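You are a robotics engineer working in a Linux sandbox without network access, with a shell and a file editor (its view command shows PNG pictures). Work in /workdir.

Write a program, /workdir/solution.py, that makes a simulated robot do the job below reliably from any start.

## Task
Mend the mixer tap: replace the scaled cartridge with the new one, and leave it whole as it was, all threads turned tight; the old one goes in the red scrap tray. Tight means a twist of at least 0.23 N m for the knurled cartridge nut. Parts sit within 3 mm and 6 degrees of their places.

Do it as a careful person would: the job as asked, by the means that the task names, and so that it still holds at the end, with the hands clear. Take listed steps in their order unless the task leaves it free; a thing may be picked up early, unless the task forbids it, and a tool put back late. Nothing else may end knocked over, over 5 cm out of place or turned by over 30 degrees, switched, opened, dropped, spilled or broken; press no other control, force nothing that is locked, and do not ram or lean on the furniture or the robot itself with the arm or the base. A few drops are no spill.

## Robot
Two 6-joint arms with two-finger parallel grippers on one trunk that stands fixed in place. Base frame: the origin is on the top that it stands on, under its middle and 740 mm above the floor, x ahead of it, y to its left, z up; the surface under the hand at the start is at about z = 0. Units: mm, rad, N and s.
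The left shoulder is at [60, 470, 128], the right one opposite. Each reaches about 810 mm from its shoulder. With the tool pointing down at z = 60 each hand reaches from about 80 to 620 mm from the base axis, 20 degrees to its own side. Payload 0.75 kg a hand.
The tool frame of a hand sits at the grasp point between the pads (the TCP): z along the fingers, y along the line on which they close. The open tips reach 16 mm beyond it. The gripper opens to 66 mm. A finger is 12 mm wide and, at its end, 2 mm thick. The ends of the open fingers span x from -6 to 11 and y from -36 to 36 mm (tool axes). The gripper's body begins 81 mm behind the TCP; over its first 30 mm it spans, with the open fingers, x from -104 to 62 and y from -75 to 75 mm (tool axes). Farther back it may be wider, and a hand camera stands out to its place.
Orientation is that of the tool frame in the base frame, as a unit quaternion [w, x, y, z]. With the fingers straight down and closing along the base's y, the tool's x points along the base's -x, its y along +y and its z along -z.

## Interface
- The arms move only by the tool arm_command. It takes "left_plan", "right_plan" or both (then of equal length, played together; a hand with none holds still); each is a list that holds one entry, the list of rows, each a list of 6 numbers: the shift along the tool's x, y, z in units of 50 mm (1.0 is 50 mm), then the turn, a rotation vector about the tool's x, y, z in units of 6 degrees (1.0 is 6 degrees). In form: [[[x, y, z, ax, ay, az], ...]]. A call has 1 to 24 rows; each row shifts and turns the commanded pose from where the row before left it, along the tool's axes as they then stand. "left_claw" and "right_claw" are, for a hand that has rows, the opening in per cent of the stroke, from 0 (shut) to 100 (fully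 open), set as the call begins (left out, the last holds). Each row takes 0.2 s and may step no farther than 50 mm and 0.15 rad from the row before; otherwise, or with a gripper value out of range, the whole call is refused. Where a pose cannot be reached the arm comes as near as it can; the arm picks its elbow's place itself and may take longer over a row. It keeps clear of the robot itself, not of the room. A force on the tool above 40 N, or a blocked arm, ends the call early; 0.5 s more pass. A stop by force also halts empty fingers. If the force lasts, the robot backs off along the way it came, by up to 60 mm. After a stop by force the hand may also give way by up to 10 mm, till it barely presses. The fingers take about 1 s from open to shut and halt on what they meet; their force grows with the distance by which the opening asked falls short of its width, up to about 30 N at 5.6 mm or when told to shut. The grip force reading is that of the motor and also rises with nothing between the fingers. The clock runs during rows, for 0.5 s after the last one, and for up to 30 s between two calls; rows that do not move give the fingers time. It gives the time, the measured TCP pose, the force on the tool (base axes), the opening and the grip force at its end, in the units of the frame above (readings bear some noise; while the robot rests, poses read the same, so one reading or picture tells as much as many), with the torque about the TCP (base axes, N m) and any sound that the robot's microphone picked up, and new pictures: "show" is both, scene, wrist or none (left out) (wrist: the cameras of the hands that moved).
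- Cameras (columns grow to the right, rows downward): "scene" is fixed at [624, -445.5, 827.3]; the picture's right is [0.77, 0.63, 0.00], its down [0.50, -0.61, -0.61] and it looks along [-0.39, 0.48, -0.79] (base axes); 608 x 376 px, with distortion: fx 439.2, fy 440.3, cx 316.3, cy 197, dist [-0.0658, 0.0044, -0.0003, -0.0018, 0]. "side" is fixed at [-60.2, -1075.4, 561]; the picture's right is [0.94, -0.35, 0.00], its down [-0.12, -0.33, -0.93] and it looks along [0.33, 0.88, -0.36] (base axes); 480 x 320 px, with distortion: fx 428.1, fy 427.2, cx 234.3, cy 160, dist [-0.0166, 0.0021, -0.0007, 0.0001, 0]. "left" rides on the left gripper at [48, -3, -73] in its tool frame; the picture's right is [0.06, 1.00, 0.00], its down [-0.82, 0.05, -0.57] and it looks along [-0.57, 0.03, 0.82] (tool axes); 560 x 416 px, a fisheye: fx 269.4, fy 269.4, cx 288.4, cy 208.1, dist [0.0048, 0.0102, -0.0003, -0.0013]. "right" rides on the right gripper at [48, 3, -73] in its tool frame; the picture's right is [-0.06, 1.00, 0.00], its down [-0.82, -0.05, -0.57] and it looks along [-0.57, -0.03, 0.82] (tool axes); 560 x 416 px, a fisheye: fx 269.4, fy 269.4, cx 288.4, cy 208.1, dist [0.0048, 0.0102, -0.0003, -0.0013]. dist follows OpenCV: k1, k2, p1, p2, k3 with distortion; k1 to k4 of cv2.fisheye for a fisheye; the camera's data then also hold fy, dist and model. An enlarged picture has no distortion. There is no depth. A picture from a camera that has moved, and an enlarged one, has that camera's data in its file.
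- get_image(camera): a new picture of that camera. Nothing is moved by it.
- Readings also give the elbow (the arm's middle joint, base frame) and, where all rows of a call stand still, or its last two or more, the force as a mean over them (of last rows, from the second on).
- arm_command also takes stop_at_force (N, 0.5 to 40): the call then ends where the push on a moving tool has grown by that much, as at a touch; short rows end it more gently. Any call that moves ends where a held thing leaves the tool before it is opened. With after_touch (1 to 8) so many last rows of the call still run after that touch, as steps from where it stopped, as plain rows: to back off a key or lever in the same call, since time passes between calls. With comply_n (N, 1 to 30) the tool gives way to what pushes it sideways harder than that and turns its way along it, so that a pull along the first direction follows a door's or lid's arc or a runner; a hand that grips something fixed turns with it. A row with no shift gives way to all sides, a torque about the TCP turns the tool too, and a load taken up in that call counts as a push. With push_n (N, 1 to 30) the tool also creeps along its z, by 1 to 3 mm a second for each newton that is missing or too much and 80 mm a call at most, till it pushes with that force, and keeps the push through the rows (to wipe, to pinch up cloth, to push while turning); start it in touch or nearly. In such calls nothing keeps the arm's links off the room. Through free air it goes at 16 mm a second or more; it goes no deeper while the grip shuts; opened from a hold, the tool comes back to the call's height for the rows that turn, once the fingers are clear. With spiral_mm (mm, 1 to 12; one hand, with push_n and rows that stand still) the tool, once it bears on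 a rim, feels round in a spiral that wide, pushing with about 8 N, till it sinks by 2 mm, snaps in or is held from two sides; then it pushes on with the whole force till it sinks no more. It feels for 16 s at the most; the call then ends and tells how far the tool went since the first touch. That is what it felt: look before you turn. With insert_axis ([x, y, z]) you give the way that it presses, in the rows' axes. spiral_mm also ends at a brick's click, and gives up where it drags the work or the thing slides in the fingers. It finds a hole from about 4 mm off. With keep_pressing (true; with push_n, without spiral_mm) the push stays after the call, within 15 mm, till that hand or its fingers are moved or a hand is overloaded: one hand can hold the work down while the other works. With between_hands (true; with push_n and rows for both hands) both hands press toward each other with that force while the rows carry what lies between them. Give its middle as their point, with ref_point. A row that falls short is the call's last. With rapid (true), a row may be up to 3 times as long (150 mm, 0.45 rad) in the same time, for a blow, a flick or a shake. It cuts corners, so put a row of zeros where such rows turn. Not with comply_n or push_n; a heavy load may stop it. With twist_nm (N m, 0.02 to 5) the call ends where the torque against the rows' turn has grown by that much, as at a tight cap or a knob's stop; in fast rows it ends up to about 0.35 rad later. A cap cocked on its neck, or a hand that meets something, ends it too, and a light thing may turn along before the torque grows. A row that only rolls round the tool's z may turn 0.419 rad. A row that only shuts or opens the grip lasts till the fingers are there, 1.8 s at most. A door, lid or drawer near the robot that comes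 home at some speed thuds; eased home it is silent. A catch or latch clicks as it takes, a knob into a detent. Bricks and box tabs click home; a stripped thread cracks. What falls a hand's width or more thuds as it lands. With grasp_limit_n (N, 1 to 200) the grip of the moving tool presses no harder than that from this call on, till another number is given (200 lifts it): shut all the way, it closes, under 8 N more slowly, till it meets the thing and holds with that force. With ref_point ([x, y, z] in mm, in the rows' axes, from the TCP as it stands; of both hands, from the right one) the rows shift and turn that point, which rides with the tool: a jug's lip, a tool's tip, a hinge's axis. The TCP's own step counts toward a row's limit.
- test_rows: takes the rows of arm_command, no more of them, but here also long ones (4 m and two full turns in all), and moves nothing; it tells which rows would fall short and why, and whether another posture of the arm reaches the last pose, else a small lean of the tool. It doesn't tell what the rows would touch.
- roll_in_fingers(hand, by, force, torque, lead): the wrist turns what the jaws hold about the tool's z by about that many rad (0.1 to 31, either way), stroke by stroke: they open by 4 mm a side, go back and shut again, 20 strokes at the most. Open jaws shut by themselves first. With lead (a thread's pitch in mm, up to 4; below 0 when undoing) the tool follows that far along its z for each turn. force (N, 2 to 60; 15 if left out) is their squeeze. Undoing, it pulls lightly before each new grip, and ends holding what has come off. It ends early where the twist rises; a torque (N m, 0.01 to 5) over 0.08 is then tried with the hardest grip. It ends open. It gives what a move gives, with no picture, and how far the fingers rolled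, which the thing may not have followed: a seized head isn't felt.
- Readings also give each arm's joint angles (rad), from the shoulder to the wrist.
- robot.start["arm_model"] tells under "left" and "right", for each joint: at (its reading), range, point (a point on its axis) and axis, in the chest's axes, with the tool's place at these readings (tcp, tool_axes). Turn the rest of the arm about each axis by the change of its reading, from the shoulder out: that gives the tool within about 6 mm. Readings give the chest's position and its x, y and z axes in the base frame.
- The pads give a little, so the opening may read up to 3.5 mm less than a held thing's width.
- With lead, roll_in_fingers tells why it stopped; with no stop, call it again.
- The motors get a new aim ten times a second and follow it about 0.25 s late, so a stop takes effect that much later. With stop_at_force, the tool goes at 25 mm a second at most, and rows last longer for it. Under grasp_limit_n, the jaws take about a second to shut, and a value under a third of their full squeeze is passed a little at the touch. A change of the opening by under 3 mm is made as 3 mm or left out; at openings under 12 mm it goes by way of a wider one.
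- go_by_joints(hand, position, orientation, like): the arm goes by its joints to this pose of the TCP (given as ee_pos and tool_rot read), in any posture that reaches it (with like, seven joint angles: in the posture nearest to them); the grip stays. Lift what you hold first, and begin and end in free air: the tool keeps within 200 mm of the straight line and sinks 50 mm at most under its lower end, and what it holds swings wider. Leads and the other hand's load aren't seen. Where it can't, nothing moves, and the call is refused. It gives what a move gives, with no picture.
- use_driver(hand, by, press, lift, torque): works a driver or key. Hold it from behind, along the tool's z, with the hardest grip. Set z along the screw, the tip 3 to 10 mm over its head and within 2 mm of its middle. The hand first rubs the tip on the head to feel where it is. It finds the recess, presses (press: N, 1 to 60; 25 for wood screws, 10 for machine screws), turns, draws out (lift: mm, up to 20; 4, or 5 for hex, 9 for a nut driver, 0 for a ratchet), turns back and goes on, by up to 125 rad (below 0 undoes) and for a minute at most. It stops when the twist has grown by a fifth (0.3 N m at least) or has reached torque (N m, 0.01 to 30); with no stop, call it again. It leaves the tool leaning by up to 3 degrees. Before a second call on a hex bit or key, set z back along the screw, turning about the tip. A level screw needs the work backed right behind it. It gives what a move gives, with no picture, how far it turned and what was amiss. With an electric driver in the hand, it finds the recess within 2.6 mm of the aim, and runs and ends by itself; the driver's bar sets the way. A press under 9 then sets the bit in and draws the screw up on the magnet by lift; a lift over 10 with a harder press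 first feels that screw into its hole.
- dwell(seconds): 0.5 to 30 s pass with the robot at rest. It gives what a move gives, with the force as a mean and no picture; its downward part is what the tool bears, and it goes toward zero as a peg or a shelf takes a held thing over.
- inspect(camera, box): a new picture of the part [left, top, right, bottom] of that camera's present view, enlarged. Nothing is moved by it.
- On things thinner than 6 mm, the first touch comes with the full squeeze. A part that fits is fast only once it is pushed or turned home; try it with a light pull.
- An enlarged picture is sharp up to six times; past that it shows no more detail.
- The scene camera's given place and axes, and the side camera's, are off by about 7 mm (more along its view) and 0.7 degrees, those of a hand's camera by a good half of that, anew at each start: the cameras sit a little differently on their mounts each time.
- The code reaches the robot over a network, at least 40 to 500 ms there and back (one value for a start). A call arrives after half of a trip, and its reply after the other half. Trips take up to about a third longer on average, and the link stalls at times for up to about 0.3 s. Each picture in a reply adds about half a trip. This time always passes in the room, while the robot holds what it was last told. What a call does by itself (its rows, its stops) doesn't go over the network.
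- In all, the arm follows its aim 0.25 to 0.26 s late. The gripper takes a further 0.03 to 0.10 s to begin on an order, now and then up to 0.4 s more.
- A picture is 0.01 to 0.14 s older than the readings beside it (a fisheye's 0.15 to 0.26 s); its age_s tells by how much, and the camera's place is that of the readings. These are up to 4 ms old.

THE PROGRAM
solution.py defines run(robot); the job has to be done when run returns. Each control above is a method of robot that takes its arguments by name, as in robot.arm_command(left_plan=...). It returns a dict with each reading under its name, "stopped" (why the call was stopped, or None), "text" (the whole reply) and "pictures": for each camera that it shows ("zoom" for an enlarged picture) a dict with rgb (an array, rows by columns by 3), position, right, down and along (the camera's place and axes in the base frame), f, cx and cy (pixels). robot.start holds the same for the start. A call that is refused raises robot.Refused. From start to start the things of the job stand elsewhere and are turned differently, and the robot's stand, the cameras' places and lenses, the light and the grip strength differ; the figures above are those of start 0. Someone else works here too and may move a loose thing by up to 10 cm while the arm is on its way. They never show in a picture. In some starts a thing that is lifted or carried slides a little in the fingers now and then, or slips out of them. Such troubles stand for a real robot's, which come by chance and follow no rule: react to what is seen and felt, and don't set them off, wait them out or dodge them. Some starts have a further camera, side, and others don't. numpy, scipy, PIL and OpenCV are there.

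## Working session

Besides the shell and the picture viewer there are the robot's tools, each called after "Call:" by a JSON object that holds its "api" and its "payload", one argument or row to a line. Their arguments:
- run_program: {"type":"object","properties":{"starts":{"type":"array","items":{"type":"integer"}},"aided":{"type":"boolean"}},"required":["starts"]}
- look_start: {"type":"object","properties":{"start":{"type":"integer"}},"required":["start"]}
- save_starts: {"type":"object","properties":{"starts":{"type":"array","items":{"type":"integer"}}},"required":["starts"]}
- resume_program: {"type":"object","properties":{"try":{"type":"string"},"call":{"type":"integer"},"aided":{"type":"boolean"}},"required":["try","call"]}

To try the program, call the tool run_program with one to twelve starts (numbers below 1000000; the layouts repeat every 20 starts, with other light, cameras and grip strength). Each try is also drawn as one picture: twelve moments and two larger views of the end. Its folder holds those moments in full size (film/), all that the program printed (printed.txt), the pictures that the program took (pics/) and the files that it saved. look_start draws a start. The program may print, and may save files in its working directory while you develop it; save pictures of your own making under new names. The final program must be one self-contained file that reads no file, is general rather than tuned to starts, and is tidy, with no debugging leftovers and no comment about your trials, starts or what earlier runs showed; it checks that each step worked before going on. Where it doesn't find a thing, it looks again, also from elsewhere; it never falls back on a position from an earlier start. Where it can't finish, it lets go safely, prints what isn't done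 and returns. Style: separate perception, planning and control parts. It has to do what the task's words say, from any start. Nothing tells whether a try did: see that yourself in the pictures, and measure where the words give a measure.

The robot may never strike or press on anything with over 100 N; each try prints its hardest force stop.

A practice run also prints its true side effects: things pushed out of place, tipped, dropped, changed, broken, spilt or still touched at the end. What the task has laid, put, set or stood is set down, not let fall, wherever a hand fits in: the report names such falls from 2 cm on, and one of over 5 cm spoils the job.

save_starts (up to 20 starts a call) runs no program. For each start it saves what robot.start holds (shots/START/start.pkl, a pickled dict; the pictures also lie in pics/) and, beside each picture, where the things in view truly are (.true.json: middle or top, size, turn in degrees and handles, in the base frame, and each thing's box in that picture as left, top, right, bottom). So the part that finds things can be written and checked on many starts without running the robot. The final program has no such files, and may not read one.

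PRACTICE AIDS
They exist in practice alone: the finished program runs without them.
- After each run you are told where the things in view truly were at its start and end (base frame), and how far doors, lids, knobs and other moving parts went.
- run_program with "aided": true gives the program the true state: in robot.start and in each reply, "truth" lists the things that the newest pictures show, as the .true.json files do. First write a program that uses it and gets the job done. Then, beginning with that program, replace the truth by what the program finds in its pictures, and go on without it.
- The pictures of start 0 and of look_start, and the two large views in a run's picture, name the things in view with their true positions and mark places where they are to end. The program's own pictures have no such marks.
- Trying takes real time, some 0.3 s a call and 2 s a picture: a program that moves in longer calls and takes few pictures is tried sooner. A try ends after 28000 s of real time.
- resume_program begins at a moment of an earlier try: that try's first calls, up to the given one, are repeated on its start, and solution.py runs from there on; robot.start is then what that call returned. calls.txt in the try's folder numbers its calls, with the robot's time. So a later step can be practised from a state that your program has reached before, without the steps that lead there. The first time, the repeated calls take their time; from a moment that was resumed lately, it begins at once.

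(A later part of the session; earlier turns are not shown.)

```bash
cd /workdir; ls; cd src; ls; wc -l a_geo.py b_see.py b_shapes.py b_scene.py c_chain.py d_arm.py e_job.py; cat mk.sh; cat mx.sh
```

```text
dev
pics
runs
shots
solution.py
src
src_bak1
src_bak2
src_bak3
src_bak4
start0
v
a_geo.py
b_scene.py
b_see.py
b_shapes.py
c_chain.py
crop.py
d_arm.py
dbg.py
e_job.py
ed.py
fo.py
k1.py
k2.py
k3.py
k4.py
lg.py
mk.sh
mx.sh
old
rep.py
sh.py
t1.py
t10.py
t11.py
t12.py
t13.py
t14.py
t15.py
t16.py
t17.py
t18.py
t19.py
t2.py
t20.py
t21.py
t3.py
t4.py
t5.py
t6.py
t7.py
t8.py
t9.py
t_lib.py
tr.py
tt.sh
x1.py
x2.py
x3.py
x4.py
x5.py
x6.py
  101 a_geo.py
  267 b_see.py
   79 b_shapes.py
  187 b_scene.py
  218 c_chain.py
  193 d_arm.py
  478 e_job.py
 1523 total
cd /workdir/src; cat a_geo.py b_see.py b_shapes.py b_scene.py c_chain.py d_arm.py e_job.py $@ > ../solution.py; python3 -c "import ast;ast.parse(open('../solution.py').read())"
# mx.sh "parts" count seed
cd /workdir/src; (cat dbg.py x6.py; echo "PARTS,COUNT,SEED=$1,$2,$3") > /tmp/x.py; sh mk.sh /tmp/x.py
```

```bash
cd /workdir/src; cat c_chain.py
```

```text
# ----------------------------------------------------------------------------------------------------------------------
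# Planning
# ----------------------------------------------------------------------------------------------------------------------

class Chain:
    """The kinematics of one arm. offsets and rest stand for what the arm's readings are known to be off by.

    spin is 1 if the last joint's angle grows counterclockwise, as seen from behind the tool, and -1 otherwise.
    """

    MARGIN = np.array([0.1, 0.1, 0.35, 0.1, 0.1, 0.1])

    def __init__(self, start, side, base):
        model = start["arm_model"][side]
        self.moving = [i for i, axis in enumerate(model["axis"]) if np.linalg.norm(axis) > 0.5]
        chest = base @ frame(np.transpose(start["chest axes"]), start["chest position"])
        self.zero = np.array(model["at"])[self.moving]
        self.low, self.high = np.array(model["range"])[self.moving].T + [self.MARGIN, -self.MARGIN]
        self.low[1] = -0.2  # an upper arm that leans farther back could meet the room
        self.points = carry(chest, model["point"])[self.moving]
        self.axes = unit(model["axis"])[self.moving] @ chest[:3, :3].T
        self.tool = chest @ frame(Rotation.from_matrix(np.transpose(model["tool_axes"])).as_matrix(), model["tcp"])
        self.spin = -np.sign(self.axes[5] @ self.tool[:3, 2])
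        self.offsets, self.rest = np.zeros(6), np.zeros(6)

    def forward(self, joints):
        """The tool's pose and its Jacobian."""
        rotation, shift, axes, points = np.eye(3), np.zeros(3), [], []
        for axis, point, angle in zip(self.axes, self.points, joints + self.offsets - self.zero):
            axes.append(rotation @ axis)
            points.append(rotation @ point + shift)
            rotation = rotation @ turn(axis * angle)
            shift = points[-1] - rotation @ point
        pose = nudged(frame(rotation, shift) @ self.tool, self.rest)
        return pose, np.vstack([np.cross(axes, pose[:3, 3] - points).T, np.transpose(axes)])

    def solve(self, goal, joints=None):
        """The joint angles that come closest to the goal, and by how much they miss it."""
        scale, joints = np.repeat([1.0, 200.0], 3), (self.zero if joints is None else joints).copy()
        pose = self.forward(joints)[0]
        bearings = [np.arctan2(*(end[:2, 3] - self.points[0, :2])[::-1]) for end in (goal, pose)]
        swing = wrapped(bearings[0] - bearings[1])
        joints[0] += swing * np.sign(self.axes[0, 2])
        joints[5] = wrapped(joints[5] + self.spin * (yaw_of(goal @ inverse(pose)) - swing))
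        for _ in range(20):
            pose, jacobian = self.forward(joints)
            miss, jacobian = gap(goal, pose) * scale, jacobian * scale[:, None]
            for _ in range(2):
                step = np.linalg.solve(jacobian.T @ jacobian + 25 * np.eye(6), jacobian.T @ miss)
                jacobian = jacobian * np.where(step < 0, joints > self.low, joints < self.high)
            joints, last = np.clip(joints + step / max(1, np.abs(step).max() / 0.4), self.low, self.high), joints
            if np.abs(joints - last).max() < 2e-4:
                break
        return joints, np.linalg.norm(miss)

    def strain(self, poses):
        """A cost for taking these poses one after the other: a stretched arm is less exact."""
        joints, cost = None, 0.0
        for pose in poses:
            joints, miss = self.solve(pose, joints)
            cost += 20 * miss + 30 * max(0, 0.85 - joints[2]) + 40 * max(0, abs(joints[5]) - 2.6) + 0.2 * abs(joints[5])
        return cost


PADS = np.array([3.0, 0.0, 9.0])
LEANS, ALL_LEANS = np.radians([0, 7, 14, 21, 28]), np.radians(np.arange(-177, 180, 6))
HOVER, ROOM = 55.0, 15.0
GRIPPER = np.concatenate([grid(np.linspace(-104, 62, 9), np.linspace(-75, 75, 8), [-81, -111]),
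                          grid(steps(22, 22) + 50, steps(22, 22), -62),
                          grid(steps(45, 45), steps(45, 45), [-140, -180, -220])])[:, :3]
JAW = np.concatenate([grid(np.linspace(x0, x1, 3), np.linspace(y0, y1, 3), z)[:, :3] for x0, x1, y0, y1, z in
                      [*np.linspace((-2, 10, 0, 3, 16), (-20, 19, 5, 25, -34), 5), (-24, 24, 6, 38, -45), (-27, 29, 7, 50, -55)]])


def hand_points(opening):
    """Points on the outside of a hand, in its tool frame."""
    jaw = JAW + [0, opening / 2, 0]
    return np.concatenate([GRIPPER, jaw, jaw * [1, -1, 1]])


def opening_for(part):
    return min(66.0, part.width + 25)


def grip_on(part, heading, lean, pads=PADS):
    """The tool's pose in the part's frame."""
    return pointing_down(part.hold * UP, heading, lean) @ frame(position=-pads)


def resting(part):
    """The part's pose for gripping: without a slight tilt, which is likely a fault of measuring, or a roll as it lies."""
    pose = part.placed
    if abs(pose[2, 2]) < 0.7:
        return pose @ upright((0, 0, 0), np.arctan2(-pose[2, 1], -pose[2, 0]))
    return upright(pose[:3, 3], yaw_of(pose)) if tilt_of(pose) < 0.12 else pose


def lift_from(part, holder, scene):
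    """How far the part is raised from the holder, and how far over it a hand begins its approach."""
    return max(40.0, part.clear + 12 - part.seat) if holder is scene.tap else HOVER


def clearance(points, things):
    return min((thing.shape.distance(carry(inverse(thing.placed), points)).min() for thing in things), default=np.inf)


def stance_cost(scene, hand, part, holder, pose, grip):
    """A cost for having the hand at this grip with the part at the pose."""
    tool = pose @ grip
    body = carry(tool, GRIPPER)
    if tool[2, 2] > -0.5 or body[:, 2].min() < BOARD_TOP + 6:
        return np.inf
    others = [thing for thing in scene.things
              if thing is not part and not (holder is scene.tap and scene.tap in (thing, thing.parent))]
    points, lift = carry(tool, hand_points(opening_for(part))), lift_from(part, holder, scene)
    if clearance(points + lift * UP, others) < 6:
        return np.inf
    room = min(clearance(points + rise * UP, others) for rise in (0, lift / 3, 2 * lift / 3))
    crowding = 3 * max(0.0, ROOM - room) + 20 * max(0.0, 3 - room)
    lowness = max(0.0, BOARD_TOP + 20 - body[:, 2].min())
    toward_leaflet = max(0.0, (body[:, 0] - 130 - 0.4 * body[:, 2]).max())
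    return crowding + lowness + toward_leaflet + hand.chain.strain([tool, raised(tool, lift)])


def plan_place(scene, hand, part, grip, places):
    """The cheapest of the places, each a holder and a pose in its frame, for this grip; with its cost."""
    costs = [stance_cost(scene, hand, part, holder, holder.placed @ pose, grip) for holder, pose in places]
    return min(zip(costs, places), key=lambda option: option[0], default=(np.inf, None))


def plan_grip(scene, hands, part, pose, places, limit=200.0):
    """The hand and the grip with which the part is best taken from the pose to one of the places, if there is one."""
    headings, options = part.headings if abs(pose[2, 2]) > 0.7 else (0, np.pi), []
    for hand, lean, heading in itertools.product(hands, LEANS if pose[2, 2] > 0.7 else ALL_LEANS, headings):
        grip = grip_on(part, heading, lean)
        tool = pose @ grip
        cost = 12 * (np.pi - tilt_of(tool)) + hand.parked + stance_cost(scene, hand, part, part.parent, pose, grip)
        cost += sum(40 * max(0, 1 - np.linalg.norm(gap(tool, failed) / np.repeat([30, 0.6], 3))) for failed in part.failed_grips)
        options.append((cost, hand, grip))
    best = (limit, None)
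    for cost, hand, grip in sorted(options, key=lambda option: option[0]):
        if cost < best[0]:
            best = min(best, (cost + plan_place(scene, hand, part, grip, places)[0], (hand, grip)), key=lambda b: b[0])
    return best[1]


def plan_spots(scene, hands, part, stances, room=65):
    """Free places on the board for the part in these stances, one for each hand that has a good one within easy reach."""
    others, options = [thing for thing in scene.things if thing is not part], []
    spots = grid(steps(100, 20), steps(300, 20), BOARD_TOP)[:, :3]
    costs = 0.02 * np.abs(spots[:, 1]) + (90 + room - np.linalg.norm(spots[:, :2] - scene.tap.pose[:2, 3], axis=1)).clip(0)
    for i, spot in enumerate(spots):
        points = part.footprint + spot
        beyond = np.maximum(np.abs(points[:, 0] + 15) - 110, np.abs(points[:, 1]) - 305).max()
        costs[i] += 2 * max(0, beyond) + 0.02 * max(0, room - clearance(points + 17 * UP, others)) ** 2
    for hand in hands:
        reach = np.linalg.norm(spots[:, :2] - hand.chain.points[0, :2], axis=1)
        total = costs + 0.3 * (np.abs(reach - 370) - 110).clip(0)
        options.append((total.min(), spots[total.argmin()]))
    best = min(cost for cost, _ in options)
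    return [(scene.board, upright(spot) @ stance) for cost, spot in options if cost < best + 20 for stance in stances]


def turned(stances, yaws=AROUND):
    return [upright((0, 0, 0), yaw) @ stance for stance in stances for yaw in yaws]


def plan_stand_up(scene, hands, part):
    """The places to take a fallen part to next: upright if an easy grip does that, else in a stance on the way there."""
    def spots(stances):
        return [place for hand in hands for place in plan_spots(scene, [hand], part, turned(stances), 110)]

    places, pose = spots([np.eye(4)]), resting(part)
    if not plan_grip(scene, hands, part, pose, places, 70):
        places = [(holder, lying) for holder, lying in spots(part.lying) if plan_grip(scene, hands, part, lying, places, 45)]
        if pose[2, 2] < -0.7 and not plan_grip(scene, hands, part, pose, places, 70):
            places = spots(part.inverted)
    return places


def plan_view(hand, point, height=200):
    """A pose within easy reach from which the hand's camera has a free view of the point on the table."""
    shoulder = hand.chain.points[0, :2]
    way = point[:2] - shoulder
    reach = np.clip(np.linalg.norm(way), 330, 520)
    lean = np.arctan2(np.linalg.norm(way) - reach, height).clip(-0.4, 0.6)
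    return pointing_down([*(shoulder + reach * unit(way)), height], np.arctan2(way[1], way[0]), lean)


def plan_path(scene, hand, goal):
    """Joint angles, a short step apart, that take the hand to the goal over the things in its way."""
    start, (end, miss) = hand.joints, hand.chain.solve(goal)
    if miss > 8:
        raise Trouble(f"the {hand.name} cannot reach its goal")
    points, others = hand.outline(), [thing for thing in scene.things if thing is not hand.load]

    def room(path):
        return clearance(np.concatenate([carry(hand.chain.forward(joints)[0], points) for joints in path]), others)

    least, options = min(4, room([start]) - 1), []
    needed = max(least, min(ROOM, room([start]) - 1, room([end]) - 1))
    for height in (0, max(hand.pose[2, 3], goal[2, 3]), 160, 190, 215, 240):
        lifted = [hand.chain.solve(raised(pose, max(0, height - pose[2, 3])), joints)[0]
                  for pose, joints in ((hand.pose, start), (goal, end))]
        corners, path = [start, *lifted, end], []
        for a, b in zip(corners, corners[1:]):
            length = np.abs(b - a) @ [450, 450, 350, 180, 180, 0]
            count = int(np.ceil(max(length / 25, np.abs(b - a).sum() / 0.11) - 0.05))
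            path += list(np.linspace(a, b, count + 1)[1:])
        options.append((room(path + [end]), path))
        if options[-1][0] >= needed:
            return path
    best, path = max(options, key=lambda option: option[0])
    if best < least:
        raise Trouble(f"the {hand.name} has no free way to its goal")
    return path
```

```bash
cd /workdir/src; cat e_job.py
```

```text
# ----------------------------------------------------------------------------------------------------------------------
# Control: the job
# ----------------------------------------------------------------------------------------------------------------------

STANDING = [3, 3, 0, 0, 0, 2]
MOUNTED = [1, 1, 2, 0.02, 0.02, 0.05]
THREADED = [0.3, 0.3, 1.5, 0, 0, 0]
HELD = [1.5, 0.5, 1.5, 0.01, 0.04, 0.02]
THREAD, STROKE, TIGHT = 19.0, 5.4, 0.40


class Job:
    """wound is the angle by which the nut is turned onto its thread, which is THREAD long."""

    def __init__(self, robot):
        self.robot, self.scene, self.hands = robot, Scene(), []
        self.wound, self.tugs = THREAD, 0

    # Looking

    def locate_hands(self, reply, board):
        """Makes hands that take the board to be at this pose, and scores how well their own pictures agree with that."""
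        scene, score = Scene(), 0
        hands = [Hand(self.robot, side, inverse(board), reply) for side in ("left", "right")]
        for hand in hands:
            hand.camera.pose, reading = find_mount(hand.lens, hand.camera.pose, hand.opening), hand.pose
            if hand.camera.pose is None:
                return 0, hands
            found = scene.locate_anew(hand.camera, hand.view(reply["pictures"][hand.side]))
            score += found[scene.board][1] + found[scene.tap][1] - 4 * np.linalg.norm(gap(hand.pose, reading)[:3])
            hand.learn(True)
        return score, hands

    def survey(self):
        """Finds the board and where the hands truly are. For a further try the hands turn their cameras another way."""
        reply = self.robot.start
        for swing in (0, 4, -8, 12, -16):
            if swing:
                rows = [[[0, 0, 0, 0, 0, int(np.sign(swing))]] * abs(swing) + [[0] * 6] * 3]
                reply = self.robot.arm_command(left_plan=rows, right_plan=rows, show="both")
            boards = [find_board(View(picture)) for picture in reply["pictures"].values()]
            tries = [self.locate_hands(reply, board) for board in boards if board is not None]
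            score, hands = max(tries + [(0, [])], key=lambda entry: entry[0])
            if score > 250:
                self.hands = hands
                return
        raise Fatal("the cameras do not show the tap on its board")

    def look(self, hand, focus=None, wide=True):
        """Takes pictures, an enlarged one if there is a thing to focus on, and corrects the hand's pose by them."""
        hand.settle()
        scene, views = self.scene, [hand.wide_view()] if wide else []
        if focus:
            views.append(hand.close_view(carry(focus.placed, 20 * UP), 100 if focus is scene.tray else 70))
        found = scene.locate(hand.camera, views, 3 if wide else 1.5)
        if wide and found[scene.board][0] < 0.6:
            found = scene.locate_anew(hand.camera, views[0])
        share, count = found[scene.tap]
        if wide and share < 0.6 and count > 100 * share and scene.follow_tap(hand.camera, views[0]):
            found = scene.locate(hand.camera, views)
        hand.learn(wide and found[scene.board][1] > 60)
        return views

    def sees(self, hand, thing, spread, wide=False):
        """Measures the thing anew; tells whether it is about where it was thought to be."""
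        share = self.scene.measure(hand.camera, self.look(hand, thing, wide), thing, spread)
        hand.learn(False)
        return share >= FOUND or not wide and self.sees(hand, thing, spread, True)

    def check_load(self, hand, wide=False):
        """Measures how the load sits in the fingers, also if it has slid or swung in them."""
        part = hand.load
        if not self.sees(hand, part, HELD if part.sides != 4 else HELD[:5] + [0], wide):
            swings = [frame(turn([0, angle, 0]), PADS) @ frame(position=-PADS) @ part.pose for angle in steps(0.5, 0.125)]
            if not self.scene.best_of(hand.camera, self.look(hand, part), part, swings, [4, 0.5, 4, 0.01, 0.06, 0]):
                raise Trouble(f"the {part.name} has shifted in the fingers")
            hand.learn(False)

    def seek(self, hand, thing):
        view = self.look(hand)[0]
        return any(self.scene.recognise(hand.camera, hand.close_view(place, 75 if thing.sides > 2 else 120), thing, place)
                   for place in self.scene.likely_places(hand.camera, view, thing))

    def seek_on_tap(self, hand, part):
        """Tells whether the part lies on the tap, straight or askew."""
        scene, before = self.scene, part.pose
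        self.travel(hand, hand.over(scene.tap.pose[:3, 3], 215, 0.35))
        part.attach(scene.tap)
        part.pose = upright((part.seat + part.entry) / 2 * UP, yaw_of(part.pose))
        scene.things.append(part)
        poses = [nudged(part.pose, tilt) for tilt in grid(about_x=steps(0.2, 0.2), about_y=steps(0.2, 0.2))]
        if scene.best_of(hand.camera, self.look(hand, part), part, poses, [2, 2, 6, 0.08, 0.08, 0.2]):
            return True
        scene.forget(part)
        part.pose = before
        return False

    def find(self, thing):
        """Searches for a thing whose place is not known, first from where the hands are and then from elsewhere."""
        scene = self.scene
        if thing in scene.things:
            return
        hands = sorted(self.hands, key=lambda hand: hand.parked)
        near_tap = thing.pose[2, 3] > 60 and np.hypot(*gap(thing.pose, scene.tap.pose)[:2]) < 30
        if near_tap and self.seek_on_tap(hands[0], thing):
            return
        if any(self.seek(hand, thing) for hand in hands if not hand.parked and hand.pose[2, 3] > 170):
            return
        last = thing.pose[:3, 3]
        for point in [last] + sorted(grid([-190, -60, 70], [-250, -100, 100, 250])[:, :3], key=lambda p: np.linalg.norm(p - last)):
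            hand = self.hand_near(point)
            self.travel(hand, plan_view(hand, point), 66 if hand.load is None else None)
            if self.seek(hand, thing):
                return
        raise Fatal(f"the {thing.name} is nowhere to be seen")

    # Moving

    def hand_near(self, point):
        """The hand that reaches over the point with the less stretched arm."""
        def stretch(hand):
            joints, miss = hand.chain.solve(hand.over(point, 160))
            return miss / 50 - joints[2]

        return min(self.hands, key=stretch)

    def park(self, hand):
        if not hand.parked:
            shoulder = hand.chain.points[0]
            goal = pointing_down([shoulder[0] + 330, shoulder[1] - 40 * np.sign(shoulder[1]), 240])
            hand.follow(plan_path(self.scene, hand, goal))
            hand.parked = True

    def travel(self, hand, goal, opening=None):
        for other in self.hands:
            if other is not hand:
                self.park(other)
        hand.parked = False
        stopped = hand.follow(plan_path(self.scene, hand, goal), opening)
        if stopped:
            raise Trouble(f"the {hand.name} was stopped on its way: {stopped}")

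    def back_off(self, hand):
        """Raises the hand till its fingers, and what they hold, are clear of what stands around."""
        others, rise = [thing for thing in self.scene.things if thing is not hand.load], max(0, 80 - hand.pose[2, 3])
        while rise < 120 and clearance(carry(raised(hand.pose, rise), hand.outline()), others) < 20:
            rise += 5
        if rise:
            hand.creep(raised((hand.load or hand).placed, rise), 12)

    # Handling parts

    def approach(self, hand, part, grip):
        """Brings the open fingers round the part."""
        planned, spread = resting(part) @ grip, MOUNTED if part.parent is self.scene.tap else STANDING
        self.travel(hand, raised(planned, lift_from(part, part.parent, self.scene)), opening_for(part))
        for wide, height, pace, tolerance in ((True, 18, 20, 3), (False, 0, 6, 1.0)):
            if not self.sees(hand, part, spread, wide):
                self.scene.forget(part)
                raise Trouble(f"the {part.name} is not where it was")
            goal = resting(part) @ grip
            if np.abs(gap(goal, planned) / np.repeat([12, 0.4], 3)).max() > 1:
                raise Trouble(f"the {part.name} has moved")
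            if not hand.creep(raised(goal, height), pace, tolerance):
                part.failed_grips.append(goal)
                raise Trouble(f"the fingers were held up on their way round the {part.name}")

    def pick(self, part, places):
        """Takes the part with a grip that suits one of the places, and lifts it clear; gives the hand."""
        scene, plan = self.scene, plan_grip(self.scene, self.hands, part, resting(part), places)
        if plan is None:
            scene.forget(part)
            raise Trouble(f"no hand can take the {part.name} from where it is")
        hand, grip = plan
        self.approach(hand, part, grip)
        hand.set_fingers(0)
        if abs(hand.opening - part.width) > 2:
            raise Trouble(f"the fingers did not close squarely on the {part.name}")
        holder, start = part.parent, part.placed
        part.attach(hand)
        hand.load, part.laid = part, False
        for each in self.hands:
            each.heard = ""
        if part.sides == 4:  # the pads turn a square stem square to themselves
            part.pose = frame(grip[:3, :3].T, carry(part.pose, part.hold * UP) * [1, 0, 1] - part.hold * grip[2, :3])
        if holder is scene.tap and not self.loosen(hand, start):
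            hand.creep(start, 6)
            self.let_go(hand, holder)
            raise Trouble(f"the {part.name} does not come free")
        if not hand.creep(raised(start, lift_from(part, holder, scene)), 10 if holder is scene.tap else 30):
            raise Trouble(f"the {part.name} was held up as it was lifted")
        return hand

    def loosen(self, hand, start):
        """Starts the load off the tap; tells whether it comes. A lever that is snapped on needs a tug."""
        if hand.load is not self.scene.lever:
            return hand.creep(raised(start, 6), 4)
        hand.bear(6)
        if hand.load.placed[2, 3] > start[2, 3] + 4:
            return True
        self.tugs += 1
        hand.tug(min(25 + 25 * self.tugs, 120))
        free = "pop" in hand.heard or hand.push > -16
        hand.bear(0)
        return free

    def let_go(self, hand, holder):
        part, hand.load, part.laid = hand.load, None, True
        part.attach(holder if holder is self.scene.tap else None)
        hand.set_fingers(opening_for(part))

    def bring_over(self, hand, places):
        """Carries the load to above the best of the places; gives that place."""
        scene, part = self.scene, hand.load
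        holder, pose = plan_place(scene, hand, part, inverse(part.pose), places)[1]
        self.travel(hand, raised(holder.placed @ pose, lift_from(part, holder, scene)) @ inverse(part.pose))
        return holder, pose

    def set_down(self, hand, holder, pose):
        """Lowers the load to its place, lets it go and takes the hand away."""
        lift = lift_from(hand.load, holder, self.scene)
        if holder is self.scene.tap:
            self.insert(hand, pose)
        else:
            hand.creep(raised(holder.placed @ pose, 14), 25)
            hand.creep(raised(holder.placed @ pose, -0.5), 6)
        self.let_go(hand, holder)
        hand.creep(raised(hand.pose, 18), 9)
        hand.creep(raised(hand.pose, lift - 18), 40)

    def insert(self, hand, pose):
        """Lowers the held part onto the tap, feeling for the way in if it meets a rim."""
        part, tap = hand.load, self.scene.tap

        def goal(height):
            return tap.placed @ raised(pose, height - part.seat)

        for again in (False, True):
            hand.creep(goal(part.entry + 10), 8)
            self.check_load(hand, again)
            hand.creep(goal(part.entry + 3), 3, 0.6)
            if not hand.creep(goal(part.rest + 0.5), 3) and part.placed[2, 3] > part.rest + 2.5:
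                hand.press(6, spiral_mm=3)
            if part.placed[2, 3] < part.rest + 3.5:
                return
        raise Trouble(f"the {part.name} does not go into its place")

    def move(self, part, places):
        """Takes the part to the best of the places, each a holder and a pose in its frame, and sees that it is there."""
        scene, hand = self.scene, self.pick(part, places)
        holder, pose = self.bring_over(hand, places)
        if holder is scene.tray and not self.sees(hand, holder, STANDING, wide=True):
            scene.forget(holder)
            self.find(holder)
            holder, pose = self.bring_over(hand, places)
            self.sees(hand, holder, STANDING, wide=True)
        self.check_load(hand, wide=holder is not scene.tray)
        self.set_down(hand, holder, pose)
        if not self.sees(hand, part, MOUNTED if holder is scene.tap else STANDING):
            scene.forget(part)
            raise Trouble(f"the {part.name} is not where it was put")

    def stand_up(self, part):
        """Sets a part that has fallen over upright again, by way of its side if that cannot be done in one go."""
        self.find(part)
        for _ in range(5):
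            if part.stands:
                return
            if part is self.scene.lever:
                raise Fatal("the lever has fallen over, and no grip can turn it back")
            self.move(part, plan_stand_up(self.scene, self.hands, part))
        raise Trouble(f"the {part.name} still lies on its side")

    # Turning the nut

    def see_nut(self, hand):
        nut = self.scene.nut
        nut.pose = upright(np.interp(self.wound, [0, THREAD], [nut.rest, nut.seat]) * UP)
        if not self.sees(hand, nut, THREADED, wide=True):
            raise Trouble("the nut is not to be seen on the tap")

    def over_nut(self):
        """Brings the nearer hand over the nut, with its fingers straight down."""
        scene, hand = self.scene, self.hand_near(self.scene.tap.pose[:3, 3])
        self.travel(hand, hand.over(scene.tap.pose[:3, 3], 200, 0.2), 66)
        self.see_nut(hand)
        self.travel(hand, hand.over(scene.tap.pose[:3, 3], 160))
        return hand

    def grip_nut(self, hand, wrist, offset):
        """Grips the nut anew with the last joint at this angle, the nut's axis offset mm from that of the joint."""
        nut = self.scene.nut
        if hand.opening < 50:
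            hand.set_fingers(54)
        hand.roll(wrist - hand.wrist, 0.4)
        self.see_nut(hand)
        heading = yaw_of(hand.pose @ inverse(pointing_down((0, 0, 0))))
        hand.creep(upright(nut.placed[:3, 3]) @ grip_on(nut, heading, 0, np.array([offset, 0, PADS[2]])), 6, 0.6)
        hand.set_fingers(0)
        if abs(hand.opening - nut.width) > 2:
            raise Trouble("the fingers did not close on the nut")

    def turn_nut(self, hand, angle, pace, **options):
        before = hand.wrist
        stopped = hand.roll(angle, pace, **options)
        self.wound -= hand.wrist - before
        if hand.opening < self.scene.nut.width - 4:
            raise Trouble("the nut slipped out of the fingers")
        return stopped

    def leave_nut(self, hand):
        hand.set_fingers(66)
        hand.roll(-hand.wrist, 0.4)
        hand.creep(raised(hand.pose, 25), 15)

    def unscrew(self):
        hand = self.over_nut()
        if self.wound > THREAD - 0.3:
            self.grip_nut(hand, -0.2, PADS[0])
            self.turn_nut(hand, 0.4, 0.05)
        for _ in range(max(1, int(np.ceil((self.wound + 2) / STROKE)))):
            self.grip_nut(hand, -STROKE / 2, 0.5)
            self.turn_nut(hand, STROKE, 0.25)
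        self.leave_nut(hand)
        self.scene.nut.pose = upright(self.scene.nut.rest * UP)

    def run_down(self, hand):
        """Turns the nut on till it meets resistance, slowly near the end of its thread."""
        for _ in range(6):
            self.grip_nut(hand, STROKE / 2, 0.5)
            brisk = np.clip(THREAD - 1.3 - self.wound, 0, STROKE)
            if self.turn_nut(hand, -brisk, 0.12, twist_nm=0.15) or self.turn_nut(hand, brisk - STROKE, 0.03, twist_nm=0.12):
                return
        raise Trouble("the nut does not take on its thread")

    # The steps

    def take_off(self, part):
        scene = self.scene
        self.find(part)
        if part.parent is scene.tap:
            if part is scene.nut:
                self.unscrew()
            self.move(part, plan_spots(scene, self.hands, part, turned([np.eye(4)], part.turns)))

    def scrap(self):
        scene = self.scene
        self.find(scene.tray)
        self.find(scene.old)
        if not (scene.old.laid and scene.in_tray(carry(scene.old.placed, 20 * UP))):
            stances = turned([np.eye(4)] if scene.old.stands else scene.old.lying)
            self.move(scene.old, [(scene.tray, raised(stance, TRAY_FLOOR)) for stance in stances])

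    def put_on(self, part):
        self.stand_up(part)
        self.move(part, [(self.scene.tap, upright(part.seat * UP, yaw)) for yaw in part.turns])
        if not part.sits():
            raise Trouble(f"the {part.name} does not sit in its place")
        part.pose = upright(part.rest * UP, yaw_of(part.pose))
        if part is self.scene.nut:
            self.wound = 0.0

    def tighten(self):
        """Tightens the nut till the wrist reads TIGHT, which leaves room for the friction in that reading."""
        nut, twists = self.scene.nut, [0.0]
        if nut.parent is not self.scene.tap:
            self.put_on(nut)
        hand = self.over_nut()
        self.run_down(hand)
        self.grip_nut(hand, 0.3, PADS[0])
        while len(twists) < 24 and np.mean(twists[-2:]) < TIGHT - 0.02 * sum(twist > 0.3 for twist in twists):
            self.turn_nut(hand, -0.025, 0.025)
            twists.append(hand.twist)
        self.leave_nut(hand)
        if max(twists) < 0.3:
            raise Trouble("the nut is not tight yet")
        if not self.sees(hand, nut, THREADED) or nut.pose[2, 3] > nut.seat + 2:
            self.take_off(nut)
            raise Trouble("the nut had jammed above its seat")
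        nut.pose = upright(nut.seat * UP)

    def press_home(self):
        """Presses on the lever's hub with the fingertips till it snaps onto the stem."""
        scene, lever, hand = self.scene, self.scene.lever, self.hand_near(self.scene.tap.pose[:3, 3])

        def over_hub(height, lean):
            tips = frame(position=[9 if lean else 4, 0, 16.5])
            return hand.over(scene.tap.pose[:3, 3], lever.seat + lever.height + height, lean) @ inverse(tips)

        def snapped():
            return any("snap" in each.heard for each in self.hands)

        if lever.parent is not scene.tap or not lever.sits():
            self.put_on(lever)
        if snapped():
            return
        lean = min(np.radians([0, 4, 8]), key=lambda lean: hand.chain.strain([over_hub(8, lean)]) + 60 * lean)
        self.travel(hand, over_hub(25, 2 * lean), 66)
        self.sees(hand, lever, MOUNTED, wide=True)
        hand.set_fingers(14)
        hand.creep(over_hub(3, lean), 8, 1.0)
        for force in range(6, 30, 2):
            if hand.bear(-force) or snapped():
                break
        hand.bear(0)
        hand.creep(over_hub(25, 2 * lean), 15)
        hand.set_fingers(66)
        if not self.sees(hand, lever, MOUNTED):
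            scene.forget(lever)
        if not snapped():
            raise Trouble("the lever has not snapped home")

    # The course of the job

    def recover(self):
        """Brings the hands into free air, and sets down on the board what they still hold."""
        for hand in self.hands:
            if hand.load and hand.opening < hand.load.width - 4:
                self.scene.forget(hand.load)
                hand.load = None
            if not hand.parked:
                if not hand.load:
                    hand.set_fingers(min(66, hand.opening + 25))
                self.back_off(hand)
        for hand in self.hands:
            if hand.load:
                part = hand.load
                stances = turned([np.eye(4)] + part.lying * (not part.stands))
                self.set_down(hand, *self.bring_over(hand, plan_spots(self.scene, [hand], part, stances)))
                self.scene.forget(part)

    def attempt(self, step, *arguments):
        for again in range(6):
            try:
                if again:
                    self.recover()
                return step(*arguments)
            except Trouble as trouble:
                print("Trouble:", trouble)
        raise Fatal("too many tries")

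    def withdraw(self):
        self.recover()
        for hand in self.hands:
            self.park(hand)

    def run(self):
        scene = self.scene
        plan = [("finding the tap", self.survey),
                ("finding the scrap tray", self.find, scene.tray),
                ("finding the new cartridge", self.find, scene.new),
                ("taking the lever off", self.take_off, scene.lever),
                ("taking the cover off", self.take_off, scene.cover),
                ("taking the nut off", self.take_off, scene.nut),
                ("scrapping the old cartridge", self.scrap),
                ("fitting the new cartridge", self.put_on, scene.new),
                ("putting the nut on", self.put_on, scene.nut),
                ("tightening the nut", self.tighten),
                ("putting the cover on", self.put_on, scene.cover),
                ("putting the lever on", self.put_on, scene.lever),
                ("pressing the lever home", self.press_home)]
        try:
            while plan:
                self.attempt(*plan[0][1:])
                plan.pop(0)
            print("The tap is mended.")
        except Fatal as reason:
            print(f"Giving up: {reason}. Not done:", ", ".join(step[0] for step in plan))
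        try:
            self.attempt(self.withdraw)
        except Fatal:
            print("The hands could not be withdrawn.")


def run(robot):
    Job(robot).run()
```

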